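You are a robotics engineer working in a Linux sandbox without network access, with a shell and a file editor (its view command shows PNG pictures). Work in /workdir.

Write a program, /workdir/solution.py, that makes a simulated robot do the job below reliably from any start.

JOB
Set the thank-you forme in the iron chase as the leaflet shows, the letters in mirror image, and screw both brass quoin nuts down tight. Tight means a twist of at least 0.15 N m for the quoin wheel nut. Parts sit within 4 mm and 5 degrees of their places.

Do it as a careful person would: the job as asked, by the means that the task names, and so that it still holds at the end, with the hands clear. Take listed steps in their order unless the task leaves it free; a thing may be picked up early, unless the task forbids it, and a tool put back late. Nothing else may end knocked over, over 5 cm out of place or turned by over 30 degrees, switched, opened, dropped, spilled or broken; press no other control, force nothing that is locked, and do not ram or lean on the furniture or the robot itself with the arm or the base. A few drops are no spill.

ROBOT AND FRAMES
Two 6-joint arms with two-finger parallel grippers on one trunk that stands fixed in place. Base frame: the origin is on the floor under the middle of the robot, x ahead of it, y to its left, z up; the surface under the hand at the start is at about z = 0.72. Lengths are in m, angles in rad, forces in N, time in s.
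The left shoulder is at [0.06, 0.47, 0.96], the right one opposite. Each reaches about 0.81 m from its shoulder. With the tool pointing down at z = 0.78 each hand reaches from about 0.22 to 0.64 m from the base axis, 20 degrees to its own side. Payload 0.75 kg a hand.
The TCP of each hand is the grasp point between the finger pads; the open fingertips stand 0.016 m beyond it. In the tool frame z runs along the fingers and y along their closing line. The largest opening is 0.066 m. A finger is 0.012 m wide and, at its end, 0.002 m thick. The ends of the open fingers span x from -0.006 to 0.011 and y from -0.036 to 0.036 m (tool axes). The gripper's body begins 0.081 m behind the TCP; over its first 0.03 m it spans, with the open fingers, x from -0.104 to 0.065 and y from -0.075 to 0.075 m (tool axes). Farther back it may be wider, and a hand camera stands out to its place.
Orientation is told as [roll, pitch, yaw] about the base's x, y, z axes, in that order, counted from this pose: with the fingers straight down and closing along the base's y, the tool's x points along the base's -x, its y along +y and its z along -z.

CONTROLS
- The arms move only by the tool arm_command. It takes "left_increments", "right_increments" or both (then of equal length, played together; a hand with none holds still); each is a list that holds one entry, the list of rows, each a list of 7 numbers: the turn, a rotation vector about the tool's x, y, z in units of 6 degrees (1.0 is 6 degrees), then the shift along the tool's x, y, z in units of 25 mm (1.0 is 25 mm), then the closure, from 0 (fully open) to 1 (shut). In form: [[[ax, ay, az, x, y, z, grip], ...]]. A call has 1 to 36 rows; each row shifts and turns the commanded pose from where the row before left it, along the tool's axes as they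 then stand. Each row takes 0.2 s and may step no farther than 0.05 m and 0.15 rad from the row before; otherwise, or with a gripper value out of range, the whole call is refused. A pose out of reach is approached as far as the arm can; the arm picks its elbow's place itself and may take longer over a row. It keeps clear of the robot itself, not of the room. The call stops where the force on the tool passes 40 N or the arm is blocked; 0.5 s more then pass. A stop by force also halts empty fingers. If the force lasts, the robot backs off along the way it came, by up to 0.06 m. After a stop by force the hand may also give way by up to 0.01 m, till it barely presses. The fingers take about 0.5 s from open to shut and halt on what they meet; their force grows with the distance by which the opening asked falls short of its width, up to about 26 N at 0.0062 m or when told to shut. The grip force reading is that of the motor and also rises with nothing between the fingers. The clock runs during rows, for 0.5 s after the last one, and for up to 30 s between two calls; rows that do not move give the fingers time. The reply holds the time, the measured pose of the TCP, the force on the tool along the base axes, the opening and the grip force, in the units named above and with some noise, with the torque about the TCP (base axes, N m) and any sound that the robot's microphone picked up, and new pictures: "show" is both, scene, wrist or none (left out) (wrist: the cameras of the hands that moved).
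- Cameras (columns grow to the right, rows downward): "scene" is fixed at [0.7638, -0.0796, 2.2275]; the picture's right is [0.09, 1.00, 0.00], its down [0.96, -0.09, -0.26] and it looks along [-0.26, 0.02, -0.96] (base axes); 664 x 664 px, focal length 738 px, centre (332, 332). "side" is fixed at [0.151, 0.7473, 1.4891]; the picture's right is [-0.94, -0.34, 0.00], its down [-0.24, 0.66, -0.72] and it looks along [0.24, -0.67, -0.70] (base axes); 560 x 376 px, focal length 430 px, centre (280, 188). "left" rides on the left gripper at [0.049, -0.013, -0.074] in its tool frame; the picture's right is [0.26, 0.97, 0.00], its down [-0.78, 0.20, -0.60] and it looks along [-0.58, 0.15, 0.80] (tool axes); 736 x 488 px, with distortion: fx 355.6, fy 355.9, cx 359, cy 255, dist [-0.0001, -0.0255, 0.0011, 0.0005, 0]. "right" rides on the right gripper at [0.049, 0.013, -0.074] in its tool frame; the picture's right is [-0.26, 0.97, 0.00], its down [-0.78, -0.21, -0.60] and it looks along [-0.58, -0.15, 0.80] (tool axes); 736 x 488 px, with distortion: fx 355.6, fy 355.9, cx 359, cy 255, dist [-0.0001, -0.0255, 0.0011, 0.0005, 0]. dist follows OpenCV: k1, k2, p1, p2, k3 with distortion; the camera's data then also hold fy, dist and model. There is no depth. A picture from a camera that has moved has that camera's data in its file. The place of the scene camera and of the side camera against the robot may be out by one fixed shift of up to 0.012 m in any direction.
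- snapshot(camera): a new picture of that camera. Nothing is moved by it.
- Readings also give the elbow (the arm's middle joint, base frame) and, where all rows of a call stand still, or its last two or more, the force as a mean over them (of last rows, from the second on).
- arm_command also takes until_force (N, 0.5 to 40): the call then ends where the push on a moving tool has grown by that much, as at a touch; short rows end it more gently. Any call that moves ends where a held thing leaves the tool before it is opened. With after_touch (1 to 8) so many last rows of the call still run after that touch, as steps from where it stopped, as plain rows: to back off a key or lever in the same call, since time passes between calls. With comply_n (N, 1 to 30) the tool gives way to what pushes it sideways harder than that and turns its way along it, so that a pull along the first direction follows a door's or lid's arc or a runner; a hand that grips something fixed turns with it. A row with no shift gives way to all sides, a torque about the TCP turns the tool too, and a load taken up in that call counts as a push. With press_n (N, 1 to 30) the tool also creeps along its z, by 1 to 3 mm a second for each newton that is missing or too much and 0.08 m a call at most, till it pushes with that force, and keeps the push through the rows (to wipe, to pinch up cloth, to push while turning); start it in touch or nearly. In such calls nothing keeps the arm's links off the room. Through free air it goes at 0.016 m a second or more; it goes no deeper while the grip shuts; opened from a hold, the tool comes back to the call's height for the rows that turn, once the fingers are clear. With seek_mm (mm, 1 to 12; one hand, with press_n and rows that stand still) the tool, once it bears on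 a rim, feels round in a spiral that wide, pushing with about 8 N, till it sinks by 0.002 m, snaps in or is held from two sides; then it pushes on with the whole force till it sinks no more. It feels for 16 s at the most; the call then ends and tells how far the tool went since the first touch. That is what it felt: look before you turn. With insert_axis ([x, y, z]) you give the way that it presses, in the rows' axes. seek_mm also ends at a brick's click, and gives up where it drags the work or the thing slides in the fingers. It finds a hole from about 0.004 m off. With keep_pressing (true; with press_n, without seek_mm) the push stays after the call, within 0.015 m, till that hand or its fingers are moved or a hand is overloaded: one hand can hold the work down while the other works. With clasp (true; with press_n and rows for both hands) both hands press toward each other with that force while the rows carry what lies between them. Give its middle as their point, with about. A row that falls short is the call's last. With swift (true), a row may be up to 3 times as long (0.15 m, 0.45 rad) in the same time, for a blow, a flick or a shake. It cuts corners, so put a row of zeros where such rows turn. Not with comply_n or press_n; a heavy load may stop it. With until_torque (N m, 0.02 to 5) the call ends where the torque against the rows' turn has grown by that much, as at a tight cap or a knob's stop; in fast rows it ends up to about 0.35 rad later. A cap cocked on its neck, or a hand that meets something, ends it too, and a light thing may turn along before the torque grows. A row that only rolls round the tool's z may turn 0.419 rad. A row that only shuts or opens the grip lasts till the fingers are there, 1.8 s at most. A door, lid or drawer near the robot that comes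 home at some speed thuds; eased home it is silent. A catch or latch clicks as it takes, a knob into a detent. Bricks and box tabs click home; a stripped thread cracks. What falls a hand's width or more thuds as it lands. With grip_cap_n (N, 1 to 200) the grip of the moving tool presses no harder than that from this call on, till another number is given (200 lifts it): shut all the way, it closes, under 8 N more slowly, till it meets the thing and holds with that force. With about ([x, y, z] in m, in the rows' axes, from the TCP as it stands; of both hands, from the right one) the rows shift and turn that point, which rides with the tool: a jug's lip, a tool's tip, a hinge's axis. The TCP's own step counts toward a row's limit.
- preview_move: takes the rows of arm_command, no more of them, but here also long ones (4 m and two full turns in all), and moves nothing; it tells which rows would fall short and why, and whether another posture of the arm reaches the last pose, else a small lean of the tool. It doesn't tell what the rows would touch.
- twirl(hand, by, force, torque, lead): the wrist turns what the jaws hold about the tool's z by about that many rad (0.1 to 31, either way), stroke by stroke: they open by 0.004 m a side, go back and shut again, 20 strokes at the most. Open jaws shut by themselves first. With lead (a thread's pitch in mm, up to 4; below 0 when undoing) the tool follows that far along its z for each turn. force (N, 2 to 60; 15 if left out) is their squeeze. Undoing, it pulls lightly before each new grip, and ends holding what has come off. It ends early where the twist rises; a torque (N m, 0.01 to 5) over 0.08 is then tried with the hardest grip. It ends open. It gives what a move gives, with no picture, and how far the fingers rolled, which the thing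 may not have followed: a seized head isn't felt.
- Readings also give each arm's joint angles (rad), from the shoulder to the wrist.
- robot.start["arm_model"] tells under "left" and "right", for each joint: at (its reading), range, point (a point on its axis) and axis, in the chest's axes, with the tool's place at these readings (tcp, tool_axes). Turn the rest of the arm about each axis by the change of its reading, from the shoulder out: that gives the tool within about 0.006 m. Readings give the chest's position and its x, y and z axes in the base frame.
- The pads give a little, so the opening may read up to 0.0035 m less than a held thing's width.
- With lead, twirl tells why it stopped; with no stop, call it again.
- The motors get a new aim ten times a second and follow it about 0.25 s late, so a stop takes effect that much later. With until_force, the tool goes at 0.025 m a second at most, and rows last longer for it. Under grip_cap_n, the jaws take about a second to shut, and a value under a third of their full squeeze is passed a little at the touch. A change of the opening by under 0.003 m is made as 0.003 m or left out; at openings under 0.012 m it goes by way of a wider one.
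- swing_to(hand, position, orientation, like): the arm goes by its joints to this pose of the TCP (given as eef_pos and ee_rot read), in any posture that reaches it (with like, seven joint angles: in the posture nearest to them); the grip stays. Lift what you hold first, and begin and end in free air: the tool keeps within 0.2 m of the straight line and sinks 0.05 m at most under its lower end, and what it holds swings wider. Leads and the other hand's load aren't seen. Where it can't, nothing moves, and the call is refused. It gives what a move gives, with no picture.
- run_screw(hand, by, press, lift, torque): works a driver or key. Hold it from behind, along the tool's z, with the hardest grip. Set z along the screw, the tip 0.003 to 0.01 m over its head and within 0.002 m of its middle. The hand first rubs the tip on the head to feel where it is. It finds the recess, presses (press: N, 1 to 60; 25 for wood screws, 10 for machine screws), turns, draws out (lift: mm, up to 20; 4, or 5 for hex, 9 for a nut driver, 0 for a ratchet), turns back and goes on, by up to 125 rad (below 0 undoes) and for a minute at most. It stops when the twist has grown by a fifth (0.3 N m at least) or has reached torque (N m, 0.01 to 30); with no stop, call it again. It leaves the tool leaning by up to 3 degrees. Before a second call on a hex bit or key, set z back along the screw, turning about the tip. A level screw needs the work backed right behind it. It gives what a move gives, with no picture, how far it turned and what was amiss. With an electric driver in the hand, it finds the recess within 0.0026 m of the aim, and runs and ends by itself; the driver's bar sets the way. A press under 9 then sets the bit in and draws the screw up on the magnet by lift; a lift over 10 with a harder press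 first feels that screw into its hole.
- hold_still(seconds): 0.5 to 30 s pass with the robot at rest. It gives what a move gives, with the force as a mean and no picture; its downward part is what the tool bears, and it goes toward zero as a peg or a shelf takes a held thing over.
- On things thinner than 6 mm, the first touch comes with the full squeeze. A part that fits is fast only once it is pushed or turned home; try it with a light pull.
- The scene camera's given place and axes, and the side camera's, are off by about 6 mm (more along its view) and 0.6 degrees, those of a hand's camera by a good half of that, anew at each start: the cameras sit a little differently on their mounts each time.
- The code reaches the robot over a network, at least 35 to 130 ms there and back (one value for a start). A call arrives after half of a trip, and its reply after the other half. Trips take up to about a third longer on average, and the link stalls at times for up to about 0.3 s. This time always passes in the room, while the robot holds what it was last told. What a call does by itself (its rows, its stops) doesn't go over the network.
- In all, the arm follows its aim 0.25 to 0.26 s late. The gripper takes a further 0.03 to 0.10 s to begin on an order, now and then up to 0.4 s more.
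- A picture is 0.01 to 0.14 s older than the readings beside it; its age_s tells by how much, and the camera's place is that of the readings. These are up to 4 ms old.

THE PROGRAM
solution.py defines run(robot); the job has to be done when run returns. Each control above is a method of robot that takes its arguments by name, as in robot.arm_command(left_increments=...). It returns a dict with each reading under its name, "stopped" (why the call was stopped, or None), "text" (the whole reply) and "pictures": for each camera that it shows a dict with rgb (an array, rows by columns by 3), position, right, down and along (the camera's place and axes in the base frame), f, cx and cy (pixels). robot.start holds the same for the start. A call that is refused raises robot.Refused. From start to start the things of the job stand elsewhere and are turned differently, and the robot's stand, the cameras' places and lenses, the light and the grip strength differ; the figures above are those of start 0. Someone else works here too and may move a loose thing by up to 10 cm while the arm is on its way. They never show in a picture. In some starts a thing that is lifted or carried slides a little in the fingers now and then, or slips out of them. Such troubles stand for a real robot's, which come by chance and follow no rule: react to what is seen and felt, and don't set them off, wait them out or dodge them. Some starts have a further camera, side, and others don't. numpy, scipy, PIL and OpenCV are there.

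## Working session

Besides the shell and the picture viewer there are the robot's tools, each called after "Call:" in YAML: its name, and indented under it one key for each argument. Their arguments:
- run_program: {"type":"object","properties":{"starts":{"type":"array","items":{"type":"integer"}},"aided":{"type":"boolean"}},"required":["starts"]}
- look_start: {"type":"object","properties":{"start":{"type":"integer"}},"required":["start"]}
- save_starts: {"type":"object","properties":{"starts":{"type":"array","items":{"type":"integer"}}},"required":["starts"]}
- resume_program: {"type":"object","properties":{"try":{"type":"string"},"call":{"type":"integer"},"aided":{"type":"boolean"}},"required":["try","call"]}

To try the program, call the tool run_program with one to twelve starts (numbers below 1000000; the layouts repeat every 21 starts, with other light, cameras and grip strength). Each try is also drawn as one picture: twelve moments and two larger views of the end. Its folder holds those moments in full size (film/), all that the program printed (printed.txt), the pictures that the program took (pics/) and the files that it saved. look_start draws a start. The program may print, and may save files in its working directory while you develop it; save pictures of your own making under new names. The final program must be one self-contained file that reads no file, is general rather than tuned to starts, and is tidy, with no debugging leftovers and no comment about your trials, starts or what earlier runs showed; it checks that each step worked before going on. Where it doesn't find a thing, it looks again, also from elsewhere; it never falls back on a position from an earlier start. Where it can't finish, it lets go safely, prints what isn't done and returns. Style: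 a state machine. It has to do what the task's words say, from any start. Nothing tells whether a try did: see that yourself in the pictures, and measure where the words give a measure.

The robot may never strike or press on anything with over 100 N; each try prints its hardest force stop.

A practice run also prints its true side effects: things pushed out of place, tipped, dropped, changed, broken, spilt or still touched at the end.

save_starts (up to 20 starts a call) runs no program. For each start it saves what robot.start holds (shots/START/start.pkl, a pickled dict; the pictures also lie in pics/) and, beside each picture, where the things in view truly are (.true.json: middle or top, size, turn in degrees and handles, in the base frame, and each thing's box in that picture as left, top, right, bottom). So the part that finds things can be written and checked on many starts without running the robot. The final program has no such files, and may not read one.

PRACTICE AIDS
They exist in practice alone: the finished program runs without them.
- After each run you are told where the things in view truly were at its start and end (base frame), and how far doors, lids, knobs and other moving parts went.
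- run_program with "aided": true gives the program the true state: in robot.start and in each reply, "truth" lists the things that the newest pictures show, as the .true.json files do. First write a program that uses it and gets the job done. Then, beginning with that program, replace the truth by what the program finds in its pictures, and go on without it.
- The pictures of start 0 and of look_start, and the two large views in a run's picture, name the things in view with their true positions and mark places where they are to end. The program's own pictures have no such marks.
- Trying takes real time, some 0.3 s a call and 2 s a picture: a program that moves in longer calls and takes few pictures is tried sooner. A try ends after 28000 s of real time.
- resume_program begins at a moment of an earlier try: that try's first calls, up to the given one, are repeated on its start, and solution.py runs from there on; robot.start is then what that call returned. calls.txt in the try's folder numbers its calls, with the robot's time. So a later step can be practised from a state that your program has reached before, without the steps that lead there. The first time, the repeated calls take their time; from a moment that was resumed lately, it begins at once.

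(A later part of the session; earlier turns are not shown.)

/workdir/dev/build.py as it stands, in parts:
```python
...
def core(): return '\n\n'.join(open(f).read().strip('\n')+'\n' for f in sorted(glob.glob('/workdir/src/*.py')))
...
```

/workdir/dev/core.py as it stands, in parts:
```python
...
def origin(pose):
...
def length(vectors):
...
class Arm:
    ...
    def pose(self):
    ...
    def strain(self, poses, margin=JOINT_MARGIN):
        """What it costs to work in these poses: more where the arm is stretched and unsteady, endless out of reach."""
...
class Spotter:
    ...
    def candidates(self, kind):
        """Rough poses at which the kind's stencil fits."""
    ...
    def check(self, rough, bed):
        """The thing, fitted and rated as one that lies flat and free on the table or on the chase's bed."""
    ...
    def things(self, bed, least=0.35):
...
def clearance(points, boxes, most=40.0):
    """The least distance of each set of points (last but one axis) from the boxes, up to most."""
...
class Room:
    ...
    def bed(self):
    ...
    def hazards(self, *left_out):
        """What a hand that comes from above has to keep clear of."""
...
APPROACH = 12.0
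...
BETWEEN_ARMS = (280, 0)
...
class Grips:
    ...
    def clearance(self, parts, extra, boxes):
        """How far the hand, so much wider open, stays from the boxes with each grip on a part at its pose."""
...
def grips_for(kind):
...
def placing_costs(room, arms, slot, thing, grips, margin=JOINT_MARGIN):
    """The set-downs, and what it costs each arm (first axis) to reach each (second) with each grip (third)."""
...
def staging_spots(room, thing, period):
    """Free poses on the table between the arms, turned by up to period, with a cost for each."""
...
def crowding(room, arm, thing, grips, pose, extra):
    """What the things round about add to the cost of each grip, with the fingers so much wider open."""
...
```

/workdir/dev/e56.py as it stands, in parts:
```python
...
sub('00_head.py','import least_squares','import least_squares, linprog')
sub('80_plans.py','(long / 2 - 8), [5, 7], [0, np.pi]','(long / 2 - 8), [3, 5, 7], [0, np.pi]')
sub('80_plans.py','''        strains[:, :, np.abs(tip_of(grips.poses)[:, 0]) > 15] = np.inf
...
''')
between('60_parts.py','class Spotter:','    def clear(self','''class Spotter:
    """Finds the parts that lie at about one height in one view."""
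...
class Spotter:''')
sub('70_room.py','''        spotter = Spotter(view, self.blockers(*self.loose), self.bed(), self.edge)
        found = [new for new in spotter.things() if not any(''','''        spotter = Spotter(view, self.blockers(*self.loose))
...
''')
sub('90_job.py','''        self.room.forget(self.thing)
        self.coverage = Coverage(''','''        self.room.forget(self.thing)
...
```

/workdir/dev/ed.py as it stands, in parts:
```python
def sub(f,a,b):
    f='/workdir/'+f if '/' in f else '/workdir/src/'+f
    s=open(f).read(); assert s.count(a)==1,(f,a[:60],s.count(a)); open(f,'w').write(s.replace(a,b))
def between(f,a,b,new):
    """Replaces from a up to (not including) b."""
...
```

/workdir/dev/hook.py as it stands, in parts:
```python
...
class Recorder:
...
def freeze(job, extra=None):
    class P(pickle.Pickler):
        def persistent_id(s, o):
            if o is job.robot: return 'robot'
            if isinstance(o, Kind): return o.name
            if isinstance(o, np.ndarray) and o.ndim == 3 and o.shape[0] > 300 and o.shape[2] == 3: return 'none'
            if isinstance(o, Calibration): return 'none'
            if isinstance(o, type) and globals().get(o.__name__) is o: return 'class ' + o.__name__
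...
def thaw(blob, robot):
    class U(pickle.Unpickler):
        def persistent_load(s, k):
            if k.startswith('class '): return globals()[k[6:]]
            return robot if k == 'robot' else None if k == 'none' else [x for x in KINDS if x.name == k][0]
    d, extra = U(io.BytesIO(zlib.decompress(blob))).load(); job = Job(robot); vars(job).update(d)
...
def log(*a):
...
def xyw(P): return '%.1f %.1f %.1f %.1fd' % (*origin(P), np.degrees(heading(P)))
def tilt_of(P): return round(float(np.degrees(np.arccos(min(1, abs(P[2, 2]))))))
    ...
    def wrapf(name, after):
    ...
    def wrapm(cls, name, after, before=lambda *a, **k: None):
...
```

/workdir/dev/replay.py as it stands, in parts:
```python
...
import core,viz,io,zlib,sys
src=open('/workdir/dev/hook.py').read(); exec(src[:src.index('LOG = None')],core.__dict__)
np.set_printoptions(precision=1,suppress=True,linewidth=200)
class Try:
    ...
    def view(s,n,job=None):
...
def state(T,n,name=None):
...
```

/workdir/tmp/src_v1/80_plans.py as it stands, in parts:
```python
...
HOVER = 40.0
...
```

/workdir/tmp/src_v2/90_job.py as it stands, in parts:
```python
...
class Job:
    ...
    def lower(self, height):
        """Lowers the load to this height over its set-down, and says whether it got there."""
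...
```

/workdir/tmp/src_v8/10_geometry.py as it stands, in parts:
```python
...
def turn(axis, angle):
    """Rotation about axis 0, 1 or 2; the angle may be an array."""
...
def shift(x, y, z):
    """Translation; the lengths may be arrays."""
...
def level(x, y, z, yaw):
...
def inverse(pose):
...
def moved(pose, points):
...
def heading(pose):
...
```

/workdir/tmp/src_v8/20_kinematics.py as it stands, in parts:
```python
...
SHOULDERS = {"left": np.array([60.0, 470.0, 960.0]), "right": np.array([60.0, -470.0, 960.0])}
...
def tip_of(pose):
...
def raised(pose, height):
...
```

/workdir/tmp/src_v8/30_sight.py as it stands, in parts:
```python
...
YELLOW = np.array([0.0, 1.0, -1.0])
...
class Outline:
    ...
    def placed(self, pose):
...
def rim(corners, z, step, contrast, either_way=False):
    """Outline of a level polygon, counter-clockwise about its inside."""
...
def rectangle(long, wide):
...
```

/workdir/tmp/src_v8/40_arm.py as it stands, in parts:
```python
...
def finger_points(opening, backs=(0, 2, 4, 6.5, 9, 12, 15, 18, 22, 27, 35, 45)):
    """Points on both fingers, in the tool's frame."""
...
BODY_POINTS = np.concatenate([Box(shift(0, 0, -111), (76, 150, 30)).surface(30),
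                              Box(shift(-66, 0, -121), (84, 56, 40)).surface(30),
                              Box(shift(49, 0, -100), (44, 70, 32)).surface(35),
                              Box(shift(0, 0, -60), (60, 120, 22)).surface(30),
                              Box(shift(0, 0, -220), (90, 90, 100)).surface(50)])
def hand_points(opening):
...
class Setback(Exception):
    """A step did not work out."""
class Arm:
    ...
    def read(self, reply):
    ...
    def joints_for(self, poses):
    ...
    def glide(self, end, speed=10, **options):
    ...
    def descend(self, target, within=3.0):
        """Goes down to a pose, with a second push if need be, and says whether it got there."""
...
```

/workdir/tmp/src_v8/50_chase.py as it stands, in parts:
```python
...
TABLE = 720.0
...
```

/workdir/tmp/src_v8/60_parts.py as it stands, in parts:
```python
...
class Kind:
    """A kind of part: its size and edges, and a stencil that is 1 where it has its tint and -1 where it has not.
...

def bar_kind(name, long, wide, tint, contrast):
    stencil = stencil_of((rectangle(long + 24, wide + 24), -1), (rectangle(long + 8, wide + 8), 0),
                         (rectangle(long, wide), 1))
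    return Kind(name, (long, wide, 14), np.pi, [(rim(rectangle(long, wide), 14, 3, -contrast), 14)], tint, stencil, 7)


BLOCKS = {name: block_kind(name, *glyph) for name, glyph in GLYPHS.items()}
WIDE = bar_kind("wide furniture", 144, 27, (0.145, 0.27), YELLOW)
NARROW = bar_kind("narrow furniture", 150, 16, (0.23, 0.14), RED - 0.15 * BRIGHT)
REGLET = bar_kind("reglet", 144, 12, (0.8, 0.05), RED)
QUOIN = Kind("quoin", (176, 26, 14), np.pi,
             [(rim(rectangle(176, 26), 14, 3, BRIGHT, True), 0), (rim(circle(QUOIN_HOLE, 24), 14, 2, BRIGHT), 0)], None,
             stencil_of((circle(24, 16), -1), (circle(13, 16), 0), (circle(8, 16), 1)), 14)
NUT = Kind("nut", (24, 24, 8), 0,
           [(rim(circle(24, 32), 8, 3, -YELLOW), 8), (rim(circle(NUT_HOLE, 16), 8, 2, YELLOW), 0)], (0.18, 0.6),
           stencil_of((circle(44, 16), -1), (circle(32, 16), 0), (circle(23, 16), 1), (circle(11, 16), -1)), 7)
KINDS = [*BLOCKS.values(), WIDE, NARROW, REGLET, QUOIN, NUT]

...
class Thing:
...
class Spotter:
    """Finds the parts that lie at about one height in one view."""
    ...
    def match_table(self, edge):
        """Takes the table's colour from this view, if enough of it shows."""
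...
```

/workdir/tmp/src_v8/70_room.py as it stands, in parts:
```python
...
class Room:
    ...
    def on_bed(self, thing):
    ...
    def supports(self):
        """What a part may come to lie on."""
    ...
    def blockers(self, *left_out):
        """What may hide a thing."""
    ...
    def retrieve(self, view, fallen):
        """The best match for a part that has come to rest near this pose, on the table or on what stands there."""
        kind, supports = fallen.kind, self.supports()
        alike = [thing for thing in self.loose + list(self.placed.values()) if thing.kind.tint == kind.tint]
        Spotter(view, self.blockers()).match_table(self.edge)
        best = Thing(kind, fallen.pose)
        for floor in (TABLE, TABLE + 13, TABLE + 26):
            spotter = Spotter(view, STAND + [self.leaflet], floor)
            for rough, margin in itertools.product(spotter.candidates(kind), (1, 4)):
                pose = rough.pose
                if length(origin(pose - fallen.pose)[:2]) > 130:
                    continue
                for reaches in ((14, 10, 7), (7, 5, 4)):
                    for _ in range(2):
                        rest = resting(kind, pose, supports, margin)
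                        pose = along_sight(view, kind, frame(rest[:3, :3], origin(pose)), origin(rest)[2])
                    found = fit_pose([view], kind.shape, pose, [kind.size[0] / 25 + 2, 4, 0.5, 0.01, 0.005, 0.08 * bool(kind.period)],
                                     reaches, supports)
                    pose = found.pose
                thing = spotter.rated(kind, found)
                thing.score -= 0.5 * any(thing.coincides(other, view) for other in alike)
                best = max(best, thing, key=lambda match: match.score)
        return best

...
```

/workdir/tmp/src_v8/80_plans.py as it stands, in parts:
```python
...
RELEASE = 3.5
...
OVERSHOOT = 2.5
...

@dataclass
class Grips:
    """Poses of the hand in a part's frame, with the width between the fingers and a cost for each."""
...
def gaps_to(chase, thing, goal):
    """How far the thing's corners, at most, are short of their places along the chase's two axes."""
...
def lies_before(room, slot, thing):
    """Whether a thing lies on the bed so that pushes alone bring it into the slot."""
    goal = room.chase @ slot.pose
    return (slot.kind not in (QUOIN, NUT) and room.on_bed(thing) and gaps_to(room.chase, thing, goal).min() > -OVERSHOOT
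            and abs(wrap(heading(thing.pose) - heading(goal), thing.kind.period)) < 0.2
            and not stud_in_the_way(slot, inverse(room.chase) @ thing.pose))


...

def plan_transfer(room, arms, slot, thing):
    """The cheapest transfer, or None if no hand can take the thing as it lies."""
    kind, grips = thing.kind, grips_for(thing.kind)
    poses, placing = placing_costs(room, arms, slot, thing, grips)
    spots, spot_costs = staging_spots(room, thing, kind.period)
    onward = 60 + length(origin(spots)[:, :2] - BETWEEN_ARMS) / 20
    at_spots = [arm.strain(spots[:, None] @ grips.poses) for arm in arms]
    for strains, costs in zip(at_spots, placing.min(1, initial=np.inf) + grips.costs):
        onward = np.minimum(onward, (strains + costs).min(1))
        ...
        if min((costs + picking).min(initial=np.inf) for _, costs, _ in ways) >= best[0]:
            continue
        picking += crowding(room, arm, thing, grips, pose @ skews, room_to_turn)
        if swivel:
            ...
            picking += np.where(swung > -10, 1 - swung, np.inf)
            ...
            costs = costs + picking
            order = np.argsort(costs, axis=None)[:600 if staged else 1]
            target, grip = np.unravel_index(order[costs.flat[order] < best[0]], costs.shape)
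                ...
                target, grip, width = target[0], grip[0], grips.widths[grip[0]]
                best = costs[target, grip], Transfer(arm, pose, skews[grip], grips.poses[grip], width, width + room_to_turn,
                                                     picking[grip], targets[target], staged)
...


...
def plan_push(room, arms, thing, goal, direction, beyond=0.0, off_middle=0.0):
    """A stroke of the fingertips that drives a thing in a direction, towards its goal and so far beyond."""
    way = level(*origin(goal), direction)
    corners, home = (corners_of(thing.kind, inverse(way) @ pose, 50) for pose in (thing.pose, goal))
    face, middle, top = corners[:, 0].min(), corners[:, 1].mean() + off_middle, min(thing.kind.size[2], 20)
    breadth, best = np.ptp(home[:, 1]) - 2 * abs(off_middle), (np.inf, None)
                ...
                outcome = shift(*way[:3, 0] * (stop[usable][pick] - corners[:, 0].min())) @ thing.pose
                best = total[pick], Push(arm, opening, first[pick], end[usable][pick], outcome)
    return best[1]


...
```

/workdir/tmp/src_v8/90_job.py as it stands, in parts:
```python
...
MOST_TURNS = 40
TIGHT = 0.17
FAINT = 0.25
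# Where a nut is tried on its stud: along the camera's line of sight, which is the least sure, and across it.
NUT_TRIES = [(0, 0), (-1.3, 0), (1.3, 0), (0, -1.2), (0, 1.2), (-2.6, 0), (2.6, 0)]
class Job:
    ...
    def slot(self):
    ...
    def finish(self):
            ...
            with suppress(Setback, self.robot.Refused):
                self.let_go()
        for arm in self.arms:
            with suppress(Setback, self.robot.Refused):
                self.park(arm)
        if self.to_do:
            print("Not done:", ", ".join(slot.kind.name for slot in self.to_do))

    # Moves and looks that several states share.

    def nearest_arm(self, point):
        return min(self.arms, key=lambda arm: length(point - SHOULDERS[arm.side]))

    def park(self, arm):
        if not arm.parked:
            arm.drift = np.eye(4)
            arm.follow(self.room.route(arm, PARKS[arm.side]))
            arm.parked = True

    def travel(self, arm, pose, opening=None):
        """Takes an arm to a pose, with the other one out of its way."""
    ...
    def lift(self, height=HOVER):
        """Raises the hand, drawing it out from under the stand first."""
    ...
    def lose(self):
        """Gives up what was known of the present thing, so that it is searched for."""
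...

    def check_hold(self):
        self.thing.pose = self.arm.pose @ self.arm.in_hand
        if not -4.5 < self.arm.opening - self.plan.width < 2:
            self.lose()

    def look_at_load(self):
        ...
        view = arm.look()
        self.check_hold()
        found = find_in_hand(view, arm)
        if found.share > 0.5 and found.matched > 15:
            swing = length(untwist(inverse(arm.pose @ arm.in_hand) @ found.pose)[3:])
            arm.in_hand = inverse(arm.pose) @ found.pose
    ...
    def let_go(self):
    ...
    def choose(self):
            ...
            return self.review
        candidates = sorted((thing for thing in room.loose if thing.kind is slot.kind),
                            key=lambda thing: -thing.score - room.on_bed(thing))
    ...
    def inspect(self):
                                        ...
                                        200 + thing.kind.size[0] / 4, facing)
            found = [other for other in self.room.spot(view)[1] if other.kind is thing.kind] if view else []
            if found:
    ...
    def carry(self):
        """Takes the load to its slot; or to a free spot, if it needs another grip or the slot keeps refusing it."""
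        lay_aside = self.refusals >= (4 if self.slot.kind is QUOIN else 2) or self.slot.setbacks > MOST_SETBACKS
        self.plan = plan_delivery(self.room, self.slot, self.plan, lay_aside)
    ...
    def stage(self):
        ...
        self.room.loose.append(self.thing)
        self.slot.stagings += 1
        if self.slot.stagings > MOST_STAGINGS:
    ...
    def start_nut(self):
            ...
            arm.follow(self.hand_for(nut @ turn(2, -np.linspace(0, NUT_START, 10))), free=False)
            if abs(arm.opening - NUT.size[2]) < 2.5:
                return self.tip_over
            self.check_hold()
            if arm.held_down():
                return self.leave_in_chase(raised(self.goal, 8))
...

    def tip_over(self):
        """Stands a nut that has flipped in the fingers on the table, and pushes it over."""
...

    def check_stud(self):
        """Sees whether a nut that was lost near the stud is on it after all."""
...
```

View /workdir/tmp/a.png

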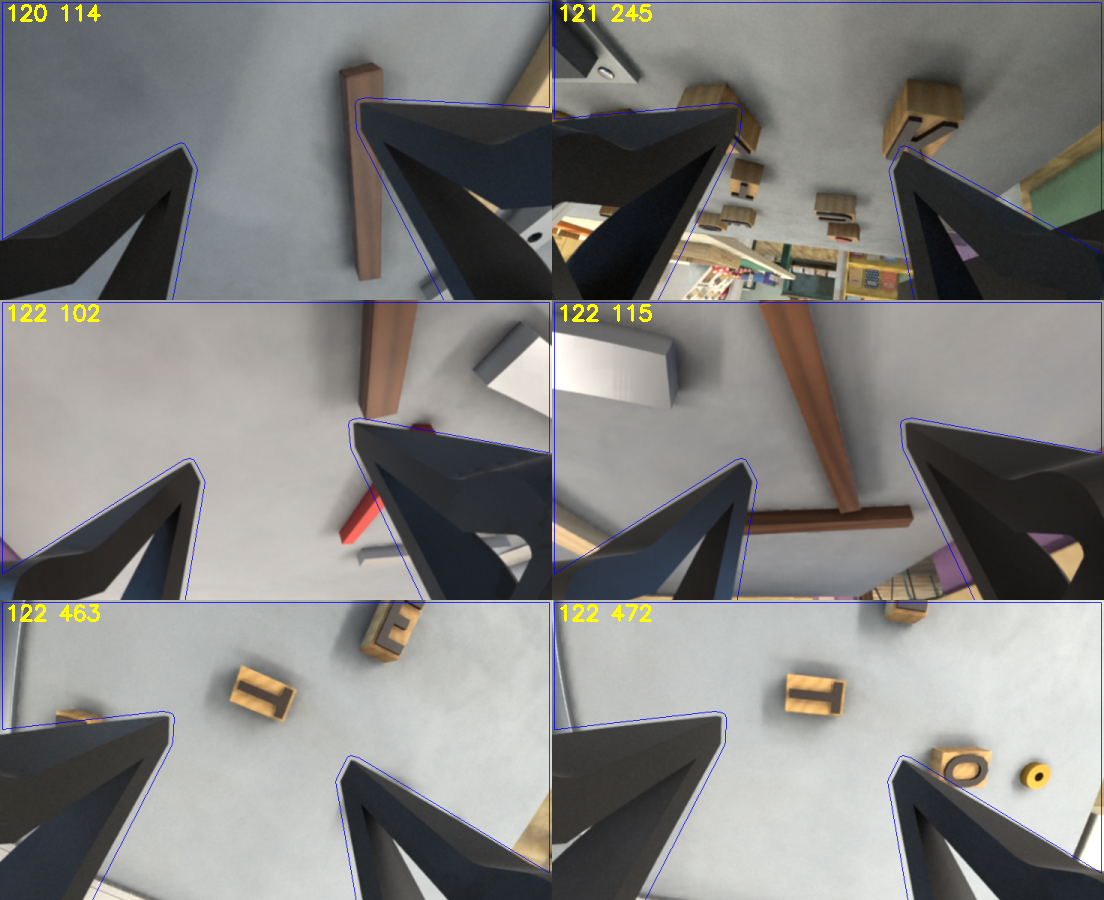

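```bash
cd /workdir/dev; export OMP_NUM_THREADS=1 OPENBLAS_NUM_THREADS=1; cat t72.py; cat t84.py; python lg.py 026_start122 484 530 s | cut -c1-260; python t84.py 026_start122 463
```

```text
"""t72.py RUN:CALL...: the plan for a grasp state, with shoves."""
from replay import *
from core import *
import time
def tilt(P): return round(np.degrees(np.arccos(min(1,abs(P[2,2])))))
def show(j):
    t=j.thing
    for k in range(4):
        t0=time.time(); p=plan_transfer(j.room,j.arms,j.slot,t); t1=time.time()
        print('  ',t.kind.name,origin(t.pose),round(np.degrees(heading(t.pose))),'r',min(round(length((origin(t.pose)-s)[:2])) for s in SHOULDERS.values()),'plan',p and (p.arm.side,'awk %.1f'%p.awkwardness,tilt(p.grip),tilt(p.skew),round(np.degrees(heading(p.skew))),p.staged,origin(p.target),origin(hovering((p.pose@p.skew@p.grip)[None])[0]-p.pose@p.skew@p.grip)),'%.1fs'%(t1-t0))
        if p and p.awkwardness<=AWKWARD: break
        s=plan_shove(j.room,j.arms,t); print('   shove',s and (s.arm.side,s.opening,tilt(s.start),tip_of(s.start),tip_of(s.end),origin(s.outcome),'q3 %.2f'%s.arm.joints_for(s.start)[2]),'%.1fs'%(time.time()-t1))
        if not s: break
        t.pose=s.outcome
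if __name__=='__main__':
  for a in sys.argv[1:]:
    run,n=a.split(':'); T=Try(run); j=state(T,int(n),'grasp'); print(a); j.room.edge=-700; show(j)
from replay import *
from core import *
T=Try(sys.argv[1]); j=state(T,int(sys.argv[2]),'grasp'); room=j.room
C=inverse(room.chase)
print('chase',origin(room.chase),np.degrees(heading(room.chase)))
for s,t in room.placed.items(): print(' placed',t.kind.name,origin(C@t.pose),round(np.degrees(heading(C@t.pose))),'slot',origin(s.pose))
for t in room.loose: print(' loose',t.kind.name,origin(t.pose),origin(C@t.pose),round(np.degrees(heading(C@t.pose))),'%.2f'%t.score)
poses,costs=set_downs(room,j.slot,j.thing); print(len(poses),'slot',origin(j.slot.pose)); print(origin(j.goal-poses)[:,:2].round(1).tolist()[:40])
g=grips_for(j.thing.kind); p,c=placing_costs(room,j.arms,j.slot,j.thing,g); print(c.min((1,2),initial=np.inf))

#484 inspect T: 
#487 grasp T: plan NONE | push dir 86 gaps [0.9 15.] left tilt 7 open 0 stroke 20.0 | 
#487 shove T: [0.2 -0.6 0.6] F [-3.3 2.1 3.] tq 0.04 op 0.0 | [1.8 -1.2 2.8] F [9.8 -5.9 -5.9] tq 0.07 op 0.0 | [-1.4 0.3 -0.9] F [-8.6 5.5 2.5] tq -0.07 op 0.0 | 
#493 inspect T: 
#496 grasp T: plan NONE | push dir 86 gaps [1. 15.] left tilt 7 open 0 stroke 20.0 | 
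#496 shove T: [-0.5 1.4 0.2] F [-7.1 4.4 3.6] tq 0.08 op 0.0 | [0.1 -1.3 1.7] F [10.2 -6.9 -4.6] tq 0.02 op 0.0 | [-1.2 1. 0.1] F [-7.8 4.9 2.6] tq -0.10 op 0.0 | 
#502 inspect T: 
#505 grasp T: plan NONE | push dir 86 gaps [0.9 15.] left tilt 7 open 0 stroke 20.0 | 
#505 shove T: [0.2 0.2 1.] F [0.1 0. 2.9] tq 0.02 op 0.0 | [0.6 -0.2 0.2] F [9.7 -5.6 -5.1] tq -0.01 op 0.0 | [-0.1 1.5 1.3] F [-8. 5.5 3.6] tq -0.07 op 0.0 | 
#511 inspect T: 
#514 grasp T: plan NONE | push dir 86 gaps [1. 15.] left tilt 7 open 0 stroke 20.0 | 
#514 shove T: [3.6 -1.3 2.7] F [-3.7 2.3 3.9] tq -0.02 op 0.0 | [1.1 -0.2 1.] F [2.4 -0.9 3.3] tq -0.00 op 0.0 | [0. -1. -0.2] F [9.2 -5.5 -5.7] tq 0.09 op 0.0 | [0.1 -0. 1.3] F [-7.6 3.7 2.4] tq -0.07 op 0.0 | 
#521 inspect T: 
#524 grasp T: plan awk 10.0 left tilt 0 tip [0. 0. 8.] w 25 skew 11 34 staged 263.0 40.0 720.0 -0.0d | near T moved [-0.4 -0. -0.1 0. 0. -0.2] | [4.1 -1.4 2.7] F [-2.4 1.3 3.4] tq 0.06 op 53.8 |
chase [474.9 -78.3 726. ] -0.46734513855003196
 placed narrow furniture [14.1 94.2 -0. ] 0 slot [13.8 94.1  0. ]
 placed wide furniture [75.6 14.4 -0.4] 90 slot [75.3 14.1  0. ]
 placed K [40.9 72.7 -0.2] 0 slot [40.8 72.6  0. ]
 placed N [41.  43.9  0. ] 0 slot [40.8 44.1  0. ]
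 placed A [40.8 12.6 -0.3] 0 slot [40.8 13.1  0. ]
 placed H [ 41.  -17.9  -0.7] 0 slot [ 40.8 -17.9   0. ]
 loose T [469.6 231.3 720. ] [ -7.8 309.6  -6. ] 87 0.83
 loose E [395.  304.3 720. ] [-83. 382.  -6.] -2 0.46
 loose heart [303.2  87.6 720. ] [-173.1  164.5   -6. ] -10 0.80
 loose nut [311.8 286.9 720. ] [-166.1  363.9   -6. ] 0 0.58
 loose nut [530.3 448.1 720. ] [ 51.1 526.8  -6. ] 0 0.64
 loose quoin [ 502.2 -323.8  720. ] [  29.3 -245.2   -6. ] 89 0.93
 loose narrow furniture [ 386.8 -505.5  720. ] [ -84.6 -427.8   -6. ] 106 0.58
 loose reglet [ 584.  -401.4  720. ] [ 111.7 -322.2   -6. ] 14 0.42
 loose Y [275.3 455.1 720. ] [-204.   531.8   -6. ] -143 0.79
 loose O [521.6 368.3 720. ] [ 43. 447.  -6.] 94 0.58
 loose heart [315.5 170.  720. ] [-161.4  247.    -6. ] -154 0.84
 loose U [293.  -27.1 720. ] [-182.4   49.7   -6. ] 161 0.74
 loose quoin [ 704.  -242.2  720. ] [ 230.4 -162.    -6. ] -68 0.94
 loose wide furniture [ 294.  -118.5  720. ] [-180.6  -41.6   -6. ] 35 0.36
89 slot [ 40.8 -45.4   0. ]
[[3.0, 3.0], [3.0, 5.0], [3.1, 7.0], [3.1, 9.0], [3.1, 12.0], [3.1, 16.0], [3.2, 21.0], [3.2, 27.0], [5.0, 3.0], [5.0, 5.0], [5.1, 7.0], [5.1, 9.0], [5.1, 12.0], [5.1, 16.0], [5.2, 21.0], [5.2, 27.0], [7.0, 2.9], [7.0, 4.9], [7.1, 6.9], [7.1, 8.9], [7.1, 11.9], [7.1, 15.9], [7.2, 20.9], [7.2, 26.9], [9.0, 2.9], [9.0, 4.9], [9.1, 6.9], [9.1, 8.9], [9.1, 11.9], [9.1, 15.9], [9.2, 20.9], [9.2, 26.9], [12.0, 2.9], [12.0, 4.9], [12.1, 6.9], [12.1, 8.9], [12.1, 11.9], [12.1, 15.9], [12.2, 20.9], [12.2, 26.9]]
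[inf  1.]
```

```bash
cd /workdir/dev; export OMP_NUM_THREADS=1 OPENBLAS_NUM_THREADS=1; cat > t97.py <<'E'
from replay import *
from core import *
import time
T=Try('026_start122'); j=state(T,463,'grasp'); room,arms,slot,thing=j.room,j.arms,j.slot,j.thing
kind,grips=thing.kind,grips_for(thing.kind)
poses, placing = placing_costs(room, arms, slot, thing, grips)
spots, spot_costs = staging_spots(room, thing, kind.period)
print(len(spots),len(grips.costs))
onward = 60 + length(origin(spots)[:, :2] - BETWEEN_ARMS) / 20
at_spots = [arm.strain(spots[:, None] @ grips.poses) for arm in arms]
for strains, costs in zip(at_spots, placing.min(1, initial=np.inf) + grips.costs): onward = np.minimum(onward, (strains + costs).min(1))
st=at_spots[0]+(spot_costs+onward+5)[:,None]+grips.costs+arms[0].strain(thing.pose@grips.poses)+crowding(room,arms[0],thing,grips,thing.pose,APPROACH)
order=np.argsort(st,axis=None)[:20000]; t,g=np.unravel_index(order,st.shape); t0=time.time()
c=grips[g].clearance(spots[t],APPROACH,room.hazards(thing)); print(time.time()-t0)
ok=np.flatnonzero(c>2); print(ok[:10],st.flat[order[ok[:10]]],st.flat[order[[0,600]]],origin(spots[t[ok[:10]]]))
print(np.unique(origin(spots[t[:600]])[:,:2],axis=0,return_counts=True))
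E
python t97.py
```

```text
2898 120
1.8150997161865234
[1322 1324 1325 1326 1327 1328 1779 1781 1783 1785] [6.7 6.7 6.7 6.7 6.7 6.7 6.9 6.9 6.9 6.9] [6.2 6.5] [[263.  40. 720.]
 [263.  40. 720.]
 [263.  40. 720.]
 [263.  40. 720.]
 [263.  40. 720.]
 [263.  40. 720.]
 [263.  40. 720.]
 [263.  40. 720.]
 [263.  40. 720.]
 [263.  40. 720.]]
(array([[231., -80.],
       [231., -60.],
       [231.,   0.],
       [231.,  20.],
       [231.,  40.],
       [231.,  60.],
       [231.,  80.],
       [247.,  20.],
       [247.,  40.]]), array([ 92,  28,  24, 120, 120,  96,  52,   8,  60]))
```

```bash
cd /workdir/dev; cat > e40.py <<'E'
from ed import *
S='/workdir/src/'
f=S+'60_parts.py'
sub(f,'''def bar_kind(name, long, wide, tint, contrast):''','''def bar_kind(name, long, wide, tint, contrast, high=14):''')
sub(f,'''    return Kind(name, (long, wide, 14), np.pi, [(rim(rectangle(long, wide), 14, 3, -contrast), 14)], tint, stencil, 7)''',
'''    rims = [(rim(rectangle(long, wide), high, 3, -contrast), high)]
    return Kind(name, (long, wide, high), np.pi, rims, tint, stencil, high / 2)''')
sub(f,'''NARROW = bar_kind(''','''WIDE_ON_SIDE = bar_kind(WIDE.name, 144, 14, WIDE.tint, YELLOW, 27)
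NARROW = bar_kind(''')
sub(f,'KINDS = [*BLOCKS.values(), WIDE, NARROW','KINDS = [*BLOCKS.values(), WIDE, WIDE_ON_SIDE, NARROW')

f=S+'80_plans.py'
sub(f,'''    return (slot.kind not in (QUOIN, NUT) and room.on_bed(thing) and gaps_to(room.chase, thing, goal).min() > -OVERSHOOT
''','''    return (thing.kind not in (WIDE_ON_SIDE, QUOIN, NUT) and room.on_bed(thing)
            and gaps_to(room.chase, thing, goal).min() > -OVERSHOOT
''')
sub(f,'''def plan_transfer(room''','''def cheapest(costs, limit, suits):
    """The row and column of the lowest cost under the limit for which suits holds, or None."""
    order = np.argsort(costs, axis=None)[:9000]
    order = order[costs.flat[order] < limit]
    for first in range(0, len(order), 300):
        rows, columns = np.unravel_index(order[first:first + 300], costs.shape)
        for index in np.flatnonzero(suits(rows, columns)):
            return rows[index], columns[index]
    return None


def plan_transfer(room''')
between(f,'''            order = np.argsort(costs, axis=None)[:600 if staged''','''                best = costs[target, grip], Transfer''',
'''            choice = cheapest(costs, best[0], lambda rows, columns: not staged or grips[columns].clearance(
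                spots[rows], APPROACH, room.hazards(thing)) > 2)
            if choice:
                (target, grip), width = choice, grips.widths[choice[1]]
''')
sub(f,'''@dataclass
class Push:''','''def plan_roll(room, arm):
    """A free spot, the hand's pose there with the load rolled as far over as can be, and the pose to draw back to."""
    spots, spot_costs = staging_spots(room, arm.load, 2 * np.pi)
    grip, rolls = inverse(arm.in_hand), np.outer([1, -1], np.arange(0.5, 1, 0.05)).ravel()
    foot = level(*tip_of(grip)[:2], 0, heading(grip))
    hands = foot @ turn(0, rolls) @ inverse(foot) @ grip
    hands = raised(hands, 1 - moved(hands, finger_points(arm.opening, (0,)))[..., 2].min(1))
    drawn = shift(*np.outer(foot[:3, 1], -np.sign(rolls) * 36)) @ raised(hands, 8)
    costs = 5 * spot_costs[:, None] - 20 * np.abs(rolls) + sum(arm.strain(spots[:, None] @ poses) for poses in (hands, drawn))
    costs[:, moved(hands, BODY_POINTS[BODY_POINTS[:, 2] < -70])[..., 2].min(1) < 6] = np.inf
    choice = cheapest(costs, np.inf, lambda rows, columns: np.minimum(*(
        clearance(moved(spots[rows] @ poses[columns], hand_points(arm.opening)), room.hazards(), 10)
        for poses in (hands, drawn))) > 8)
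    if choice is None:
        raise Setback("no room to roll it over")
    spot, roll = spots[choice[0]], choice[1]
    return spot, spot @ hands[roll], spot @ drawn[roll]


@dataclass
class Push:''')
sub(f,'''                best = total[pick], Push(arm, opening, first[pick], end[usable][pick], outcome)''',
'''                inward = np.cos(direction - np.arctan2(*(SHOULDERS[arm.side] - origin(goal))[1::-1]))
                last = raised(end[usable][pick], -beyond * max(inward, 0))
                best = total[pick], Push(arm, opening, first[pick], last, outcome)''')
sub(f,'''    """A stroke of the fingertips that drives a thing in a direction, towards its goal and so far beyond."""''',
'''    """A stroke of the fingertips that drives a thing in a direction, towards its goal and so far beyond.

    An arm that pushes towards its own shoulder rides up as it presses and would roll a bar, so it aims lower.
    """''')

f=S+'70_room.py'
sub(f,'''        kind, supports = fallen.kind, self.supports()
        alike = [thing for thing in self.loose + list(self.placed.values()) if thing.kind.tint == kind.tint]
        Spotter(view, self.blockers()).match_table(self.edge)
        best = Thing(kind, fallen.pose)
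        for floor in (TABLE, TABLE + 13, TABLE + 26):
''','''        kinds, supports = [kind for kind in KINDS if kind.name == fallen.kind.name], self.supports()
        alike = [thing for thing in self.loose + list(self.placed.values()) if thing.kind.tint == fallen.kind.tint]
        Spotter(view, self.blockers()).match_table(self.edge)
        best = Thing(fallen.kind, fallen.pose)
        for kind, floor in itertools.product(kinds, (TABLE, TABLE + 13, TABLE + 26)):
''')

f=S+'90_job.py'
sub(f,'''    def check_hold(self):
        self.thing.pose = self.arm.pose @ self.arm.in_hand
        if not -4.5 < self.arm.opening - self.plan.width < 2:
            self.lose()
''','''    def holds_on_side(self):
        """Whether the fingers have the part by its top and bottom."""
        kind = self.slot.kind
        return kind.name not in BLOCKS and abs(self.arm.opening + PAD_GIVE - kind.size[2]) < 0.9

    def check_hold(self):
        self.thing.pose = self.arm.pose @ self.arm.in_hand
        if not (abs(self.arm.opening + PAD_GIVE - self.plan.width) < 3.3 or self.holds_on_side()):
            self.lose()
''')
sub(f,'TIGHT = 0.17\n','TIGHT = 0.17\nPAD_GIVE = 1.2\n')
sub(f,'if thing.kind is slot.kind),','if thing.kind.name == slot.kind.name),')
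sub(f,'if other.kind is thing.kind] if view','if other.kind.name == thing.kind.name] if view')
sub(f,'''        lay_aside = self.refusals >=''','''        if self.holds_on_side():
            return self.roll_over
        lay_aside = self.refusals >=''')
between(f,'''        self.let_go()
        self.thing.pose, self.thing.score = self.plan.target, 1.0''','''        self.slot.stagings += 1''','''        self.let_go()
        return self.leave_on_table(self.plan.target)

    def roll_over(self):
        """Rights a part that has got on its side: stands it on an edge, leaning far over, and draws the fingers away."""
        arm = self.arm
        spot, hand, drawn = plan_roll(self.room, arm)
        self.travel(arm, raised(hand, HOVER))
        self.check_hold()
        arm.descend(hand)
        arm.grip(self.slot.kind.size[2] + RELEASE)
        arm.load, self.slot.offered = None, False
        arm.glide(drawn, 3, free=False)
        self.lift()
        return self.leave_on_table(spot)

    def leave_on_table(self, pose):
        self.room.loose.append(Thing(self.slot.kind, pose, 1.0))
''')
sub(f,'''            if abs(arm.opening - NUT.size[2]) < 2.5:
                return self.tip_over
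            self.check_hold()
''','''            self.check_hold()
            if self.holds_on_side():
                raise Setback("the nut has flipped in the fingers")
''')
between(f,'    def tip_over(self):','    def check_stud(self):','')
E
cat ed.py; python e40.py; grep -n "leave_on_table" -B8 -A8 ../src/90_job.py | sed -n 1,50p; grep -n "tip_over\|plan_push\|plan_delivery" hook.py | cut -c1-200; sed -n 60,140p hook.py | cut -c1-260
```

```text
def sub(f,a,b):
    f='/workdir/'+f if '/' in f else '/workdir/src/'+f
    s=open(f).read(); assert s.count(a)==1,(f,a[:60],s.count(a)); open(f,'w').write(s.replace(a,b))
def between(f,a,b,new):
    """Replaces from a up to (not including) b."""
    f='/workdir/'+f if '/' in f else '/workdir/src/'+f
    s=open(f).read(); assert s.count(a)==1,(f,a[:60],s.count(a)); i=s.index(a); j=s.index(b,i+1) if b else len(s); open(f,'w').write(s[:i]+new+s[j:])
76:    wrapf('plan_push', lambda p, room, arms, t, goal, axis, *a, **k: log('   push dir %.0f' % np.degrees(axis), 'gaps', gaps_to(room.chase, t, goal), *(['NONE'] if p is None else [p.arm.side, 'tilt
87:    wrapf('plan_delivery', lambda p, room, slot, old, aside: np.allclose(p.target, old.target) or log('   delivery', 'staged' if p.staged else 'gap %s' % origin(job.goal - p.target)[:2], xyw(p.targ
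def instrument(job):
    rb = job.robot; G = globals(); states = open('states.pkl', 'wb')
    def truth_of(thing):
        best = None
        for t in rb.last.get('truth') or []:
            c = np.array(t['centre']) * 1000; d = c - origin(thing @ shift(0, 0, 7))
            if best is None or length(d[:2]) < length(best[0][:2]): best = d, t
        return '' if best is None or length(best[0][:2]) > 15 else ' true-fit %s z%.1f %.1fd' % (best[0][:2], best[1]['foot_top_z'][0] * 1000 - origin(thing)[2], wrap(best[1]['yaw'] - np.degrees(heading(thing)), 90))
    def wrapf(name, after):
        f = G[name]
        def g(*a, **k):
            r = f(*a, **k); after(r, *a, **k); return r
        G[name] = g
    wrapf('find_near', lambda r, v, t, *a: log('   #%d near' % rb.n, t.kind.name, 'sh %.2f n %d' % (r.share, r.matched), 'moved', untwist(inverse(t.pose) @ r.pose) * [1, 1, 1, 57, 57, 57], 'doubt', r.doubt[:3], truth_of(r.pose)))
    wrapf('find_in_hand', lambda r, v, a, **k: log('   #%d in hand sh %.2f n %d' % (rb.n, r.share, r.matched), r.values * [1, 1, 1, 57, 57, 57], 'open %.1f' % a.opening, truth_of(r.pose)))
    wrapf('plan_transfer', lambda p, *a: log('   plan NONE') if p is None else log('   plan', 'awk %.1f' % p.awkwardness, p.arm.side, 'tilt', tilt_of(p.grip), 'tip', tip_of(p.grip), 'w', p.width, 'skew %d %.0f' % (tilt_of(p.skew), np.degrees(heading(p.skew))) 
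    wrapf('plan_push', lambda p, room, arms, t, goal, axis, *a, **k: log('   push dir %.0f' % np.degrees(axis), 'gaps', gaps_to(room.chase, t, goal), *(['NONE'] if p is None else [p.arm.side, 'tilt', tilt_of(p.start), 'open', p.opening, 'stroke %.1f' % length(
    def wrapm(cls, name, after, before=lambda *a, **k: None):
        f = getattr(cls, name)
        def g(*a, **k):
            b = before(*a, **k); r = f(*a, **k); after(b, r, *a, **k); return r
        setattr(cls, name, g)
    wrapm(Arm, 'settle', lambda b, r, a, T, *x: log('     settle %.1f -> %.1f in %d' % (b[0], a.miss(T), rb.n - b[1])), lambda a, T, *x: (a.miss(T), rb.n))
    F = lambda a: np.array(a.reply[a.side + '_contact_force'])
    wrapm(Arm, 'follow', lambda b, r, a, T, *x, **k: k.get('free', True) or log('     #%d contact miss' % rb.n, tip_of(a.pose) - tip_of(T[-1]), 'F', F(a), 'tq %.2f' % a.torque, 'op %.1f' % a.opening, 'q3 %.2f' % a.joints[2]))
    wrapf('find_on_stud', lambda r, v, seat: log('   #%d on stud' % rb.n, origin(inverse(seat) @ r.pose), 'sh %.2f n %d' % (r.share, r.matched)))
    wrapf('plan_stroke', lambda r, *a: job.slot.turns or log('   stroke', r[0].side, len(r[1]), 'tilt', tilt_of(r[1][0])))
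    wrapf('plan_delivery', lambda p, room, slot, old, aside: np.allclose(p.target, old.target) or log('   delivery', 'staged' if p.staged else 'gap %s' % origin(job.goal - p.target)[:2], xyw(p.target)))
    wrapm(Arm, 'wring', lambda b, r, a, *x: log('     wring', r, 'tq %.2f' % a.torque, 'J6 turned %.2f' % (a.joints[5] - b)), lambda a, *x: a.joints[5])
    wrapm(Arm, 'held_down', lambda b, r, a: log('     held', r))
    wrapm(Job, 'align', lambda b, r, j, v: log('     align', tip_of(j.arm.pose) - b), lambda j, v: tip_of(j.arm.pose))
    wrapm(Room, 'spot', lambda b, r, *a: log('   #%d spot' % rb.n, ' '.join('%s:%.2f' % (t.kind.name[:3], t.score) for t in r[1]), 'edge %.0f' % job.room.edge))
    def truths(kind, P):
        key = {'wide furniture': 'wide', 'narrow furniture': 'narrow', 'reglet': 'reglet', 'quoin': 'quoin'}.get(kind.name)
        ts = [t for t in rb.last.get('truth') or [] if (key in t['name'] if key else 'wood' in t['name'])]
        t = min(ts, key=lambda t: length(np.array(t['centre'][:2]) * 1000 - origin(P)[:2]), default=None)
        return '' if t is None else 'true %s %s z %s yaw %s' % (t['name'][:12], np.array(t['centre'][:2]) * 1000, np.array(t['foot_top_z']) * 1000, t['yaw'])
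    wrapm(Room, 'retrieve', lambda b, r, room, v, f: log('   #%d retrieve %.2f' % (rb.n, r.score), origin(r.pose), np.degrees(Rotation.from_matrix(r.pose[:3, :3]).as_euler('xyz')), 'flat' * bool(r.lies_flat), truths(r.kind, f.pose)))
    step = job.step
    def logged(state):
        log('#%d t%.0f cpu%.0f %s %s' % (rb.n, rb.last['time_s'], time.process_time(), state.__name__, job.slot.kind.name if job.to_do else ''))
        pickle.dump((rb.n, state.__name__, freeze(job)), states); states.flush()
        def watched():
            try: return state()
            except (Setback, rb.Refused): raise
            except Exception: log('!! CRASH', traceback.format_exc()); raise
        watched.__name__ = state.__name__
        return step(watched)
    job.step = logged


def run(robot):
    global LOG
    LOG = open('log.txt', 'w'); robot = Recorder(robot); G = globals(); real = print
    G['print'] = lambda *a, **k: (real(*a, **k), k or real('!! #%d' % robot.n, *a, file=LOG, flush=True))
    if 'RESUME' in G:
        job, first = thaw(base64.b64decode(RESUME[1]), robot)[0], RESUME[0]
        if 'before' in G: before(job)
    else:
        job, first = Job(robot), 'prepare'
        if 'choose_slots' in G: job.to_do = choose_slots(job)
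    instrument(job)
    try:
        state = getattr(job, first)
        while state and robot.n < G.get('MOST_CALLS', 2600): state = job.step(state)
        if not state: job.finish()
        print('to do', len(job.to_do))
        pickle.dump((robot.n, 'end', freeze(job)), open('states.pkl', 'ab'))
        if 'after' in G: after(job)
    except Exception:
        traceback.print_exc(); log(traceback.format_exc())Traceback (most recent call last):
  File "/workdir/dev/e40.py", line 4, in <module>
    sub(f,'''def bar_kind(name, long, wide, tint, contrast):''','''def bar_kind(name, long, wide, tint, contrast, high=14):''')
    ~~~^^^^^^^^^^^^^^^^^^^^^^^^^^^^^^^^^^^^^^^^^^^^^^^^^^^^^^^^^^^^^^^^^^^^^^^^^^^^^^^^^^^^^^^^^^^^^^^^^^^^^^^^^^^^^^^^^^^^^^^^
  File "/workdir/dev/ed.py", line 3, in sub
    s=open(f).read(); assert s.count(a)==1,(f,a[:60],s.count(a)); open(f,'w').write(s.replace(a,b))
      ~~~~^^^
FileNotFoundError: [Errno 2] No such file or directory: '/workdir//workdir/src/60_parts.py'
```

```bash
cd /workdir/dev; sed -i "s#S='/workdir/src/'#S=''#" e40.py; python e40.py; python - <<'E'
from ed import *
sub('dev/hook.py',"if isinstance(o, Kind): return o.name","if isinstance(o, Kind): return o.name + '*' * (o is WIDE_ON_SIDE)")
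sub('dev/hook.py',"[x for x in KINDS if x.name == k][0]","WIDE_ON_SIDE if k[-1] == '*' else [x for x in KINDS if x.name == k][0]")
sub('dev/hook.py',"    wrapm(Arm, 'wring',","    wrapf('plan_roll', lambda r, room, arm: log('   roll', xyw(r[0]), 'tilt', tilt_of(r[1]), 'q', arm.joints_for(r[1])))\n    wrapm(Arm, 'wring',")
sub('dev/hook.py',"'%s:%.2f' % (t.kind.name[:3], t.score)","'%s:%.2f' % (t.kind.name[:3] + '*' * (t.kind is WIDE_ON_SIDE), t.score)")
E
python build.py hook.py opt_full.py; grep -n "def stage" -A34 ../src/90_job.py; cat replay.py | cut -c1-220; cat resume.py
```

```text
381:    def stage(self):
382-        """Lays the part on the table, to be taken again with another grip or by the other arm."""
383-        self.look_at_load()
384-        if not self.put_down() and self.slot.setbacks <= MOST_SETBACKS:
385-            self.room.taken.append(Box(self.plan.target, self.thing.kind.size))
386-            raise Setback("something lies on the spot")
387-        self.let_go()
388-        return self.leave_on_table(self.plan.target)
389-
390-    def roll_over(self):
391-        """Rights a part that has got on its side: stands it on an edge, leaning far over, and draws the fingers away."""
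392-        arm = self.arm
393-        spot, hand, drawn = plan_roll(self.room, arm)
394-        self.travel(arm, raised(hand, HOVER))
395-        self.check_hold()
396-        arm.descend(hand)
397-        arm.grip(self.slot.kind.size[2] + RELEASE)
398-        arm.load, self.slot.offered = None, False
399-        arm.glide(drawn, 3, free=False)
400-        self.lift()
401-        return self.leave_on_table(spot)
402-
403-    def leave_on_table(self, pose):
404-        self.room.loose.append(Thing(self.slot.kind, pose, 1.0))
405-        self.slot.stagings += 1
406-        if self.slot.stagings > MOST_STAGINGS:
407-            self.room.loose = [thing for thing in self.room.loose if not self.room.on_bed(thing)]
408-            raise Setback("no grip leads into the slot")
409-        return self.choose
410-
411-    def line_up(self, height):
412-        """Brings the load this far over its set-down, by a fresh look at it and at the chase."""
413-        self.align(self.look_at_load())
414-        hand = raised(self.hand_for(self.plan.target), height)
415-        self.arm.glide(hand)
"""Helpers to look into a recorded try."""
from fake import *
import core,viz,io,zlib,sys
src=open('/workdir/dev/hook.py').read(); exec(src[:src.index('LOG = None')],core.__dict__)
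np.set_printoptions(precision=1,suppress=True,linewidth=200)
class Try:
    def __init__(s,run):
        s.run=run; s.cs=calls(run); s.states=[]
        with open(f'/workdir/runs/{run}/states.pkl','rb') as f:
            while True:
                try: s.states.append(pickle.load(f))
                except EOFError: break
    def job(s,n,after=False):
        """The job as it entered the state in which call n was made (or the next state)."""
        k=max(i for i,x in enumerate(s.states) if x[0]<n)+after
        r=Holder(); r.start=unpack(s.cs[0][2]); r.Refused=Exception; return core.thaw(s.states[k][2],r)[0]
    def view(s,n,job=None):
        job=job or s.job(n); rep=unpack(s.cs[n][2]); side=list(rep['pictures'])[0]; a=[x for x in job.arms if x.side==side][0]
        a.read(rep); a.drift=np.eye(4); job.arm=a; return job,a.view_of(rep['pictures'][side])
    def blob(s,n,name=None):
        import base64
        x=[x for x in s.states if x[0]==n and name in (None,x[1])][-1]; return x[1],base64.b64encode(x[2]).decode()
def edges_pic(v,shape,pose,blockers=(),reach=4,im=None,s=1):
    im=viz.pic(v,s) if im is None else im; o=visible_outline(v,shape,pose,blockers).placed(pose)
    if len(o.points):
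        px,nr,ok=v.edges(o,reach); p=v.project(o.points); good=ok&(length(px-p)<1.4); viz.dots(im,p[good],(0,255,0),s,1); viz.dots(im,p[~good],(255,0,0),s,1)
    return im
def state(T,n,name=None):
    x=[x for x in T.states if x[0]==n and name in (None,x[1])][0]
    r=Holder(); r.start=unpack(T.cs[0][2]); r.Refused=Exception; return core.thaw(x[2],r)[0]
"""resume.py RUN STATECALL [STATE] extra.py...: builds a solution that goes on from a recorded state."""
from replay import *
import build
T=Try(sys.argv[1]); rest=sys.argv[3:]; name=rest.pop(0) if rest and not rest[0].endswith('.py') else None
n=int(sys.argv[2]); x=[x for x in T.states if x[0]==n and name in (None,x[1])][0]
import base64
open('/workdir/solution.py','w').write(build.core()+'\n\n'+open('hook.py').read()+'\nRESUME = %r\n'%((x[1],base64.b64encode(x[2]).decode()),)+''.join('\n'+open(f).read() for f in rest)); print(x[1])
```

```bash
cd /workdir/dev; export OMP_NUM_THREADS=1 OPENBLAS_NUM_THREADS=1; cat > t98.py <<'E'
"""flat wide against wide on its side, in all views of the table"""
from replay import *
from core import *
import core
core.KINDS[:]=[WIDE,WIDE_ON_SIDE]
for run in sys.argv[1:]:
    T=Try(run); out=[]
    for k,x in enumerate(T.states[:-1]):
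        if x[1] not in('survey','inspect','search') : continue
        j0=None
        for n in range(x[0]+1,T.states[k+1][0]+1):
            if not isinstance(T.cs[n][2],dict) or not T.cs[n][2].get('pictures'): continue
            j,v=T.view(n)
            if x[1]=='inspect' and j.slot.kind.name!=WIDE.name: continue
            sp=Spotter(v,j.room.blockers(*j.room.loose)); sp.match_table(j.room.edge)
            c=[sp.check(t,j.room.bed()) for kd in (WIDE,WIDE_ON_SIDE) for t in sp.candidates(kd)]
            a=[max([t.score for t in c if t.kind is kd],default=0) for kd in (WIDE,WIDE_ON_SIDE)]
            if max(a)>0.3: out.append('%d%s %.2f/%.2f%s'%(n,x[1][0],*a,' '.join(['']+['*' if t.kind is WIDE_ON_SIDE else 'f' for t in sp.things(j.room.bed())])))
    print(run[-3:],' | '.join(out),flush=True)
E
timeout 550 python t98.py 026_start119 026_start112 026_start113 026_start114 026_start115 026_start116
```

```text
Traceback (most recent call last):
  File "/workdir/dev/t98.py", line 13, in <module>
    j,v=T.view(n)
        ~~~~~~^^^
  File "/workdir/dev/replay.py", line 18, in view
    job=job or s.job(n); rep=unpack(s.cs[n][2]); side=list(rep['pictures'])[0]; a=[x for x in job.arms if x.side==side][0]
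               ~~~~~^^^
  File "/workdir/dev/replay.py", line 16, in job
    r=Holder(); r.start=unpack(s.cs[0][2]); r.Refused=Exception; return core.thaw(s.states[k][2],r)[0]
                                                                        ~~~~~~~~~^^^^^^^^^^^^^^^^^^
  File "<string>", line 47, in thaw
  File "<string>", line 46, in persistent_load
IndexError: list index out of range
```

```bash
cd /workdir/dev; export OMP_NUM_THREADS=1 OPENBLAS_NUM_THREADS=1; python - <<'E'
s=open('t98.py').read()
s=s.replace("core.KINDS[:]=[WIDE,WIDE_ON_SIDE]\n","ALL=list(KINDS)\n").replace("j,v=T.view(n)\n","core.KINDS[:]=ALL; j,v=T.view(n); core.KINDS[:]=[WIDE,WIDE_ON_SIDE]\n")
open('t98.py','w').write(s)
E
timeout 550 python t98.py 026_start119 026_start112 026_start113 026_start114 026_start115 026_start116
```

```text
119 58s 0.84/0.19 f f | 61s 0.86/0.43 f f | 80s 0.00/0.36 * | 87s 0.48/0.15 f | 96s 0.57/0.35 f | 138i 0.97/0.05 f | 159i 0.96/0.05 f | 180s 0.87/0.98 * f * | 183s 0.92/0.34 f | 192s 0.30/0.32 | 201s 0.63/0.13 f | 252s 0.07/0.40 * | 265s 0.82/0.89 * f | 271s 0.71/0.01 f | 341i 0.93/0.38 f f | 925i 0.05/0.93 * | 929i 0.25/0.97 * | 944i 0.26/0.92 * | 947i 0.26/0.97 * | 962i 0.25/0.92 * | 965i 0.25/0.98 * | 979s 0.50/0.98 * | 982i 0.26/0.77 * | 985i 0.08/0.97 * | 991s 0.50/0.98 * | 994i 0.15/0.96 * | 997i 0.06/0.97 * | 1003s 0.49/0.98 * | 1006i 0.15/0.97 * | 1009i 0.25/0.97 * | 1015s 0.48/0.98 * | 1018i 0.15/0.97 * | 1021i 0.25/0.97 * | 1027s 0.51/0.98 * | 1030i 0.26/0.96 * | 1033i 0.06/0.96 * | 1039s 0.50/0.98 * | 1042i 0.15/0.96 * | 1045i 0.06/0.97 *
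112 61s 0.81/0.21 f f | 64s 0.97/0.23 f | 137i 0.93/0.09 f f | 720i 0.96/0.07 f
113 52s 0.63/0.21 f | 58s 0.91/0.06 f | 61s 0.90/0.42 f | 67s 0.91/0.48 f f | 164i 0.96/0.23 f f | 733i 0.93/0.39 f
114 52s 0.90/0.24 f | 61s 0.93/0.24 f f | 68s 0.90/0.31 f | 74s 0.31/0.05 | 80s 0.31/0.24 | 83s 0.15/0.31 | 163i 0.98/0.08 f | 755i 0.95/0.42 f
115 52s 0.57/0.27 f | 58s 0.47/0.33 f | 64s 0.95/0.40 f | 90s 0.91/0.31 f | 150i 0.98/0.53 f f | 804i 0.93/0.42 f
116 51s 0.87/0.46 f f | 64s 0.84/0.19 f | 89s 0.86/0.28 f | 95s 0.16/0.41 * * | 175i 0.97/0.45 f | 692i 0.96/0.22 f
```

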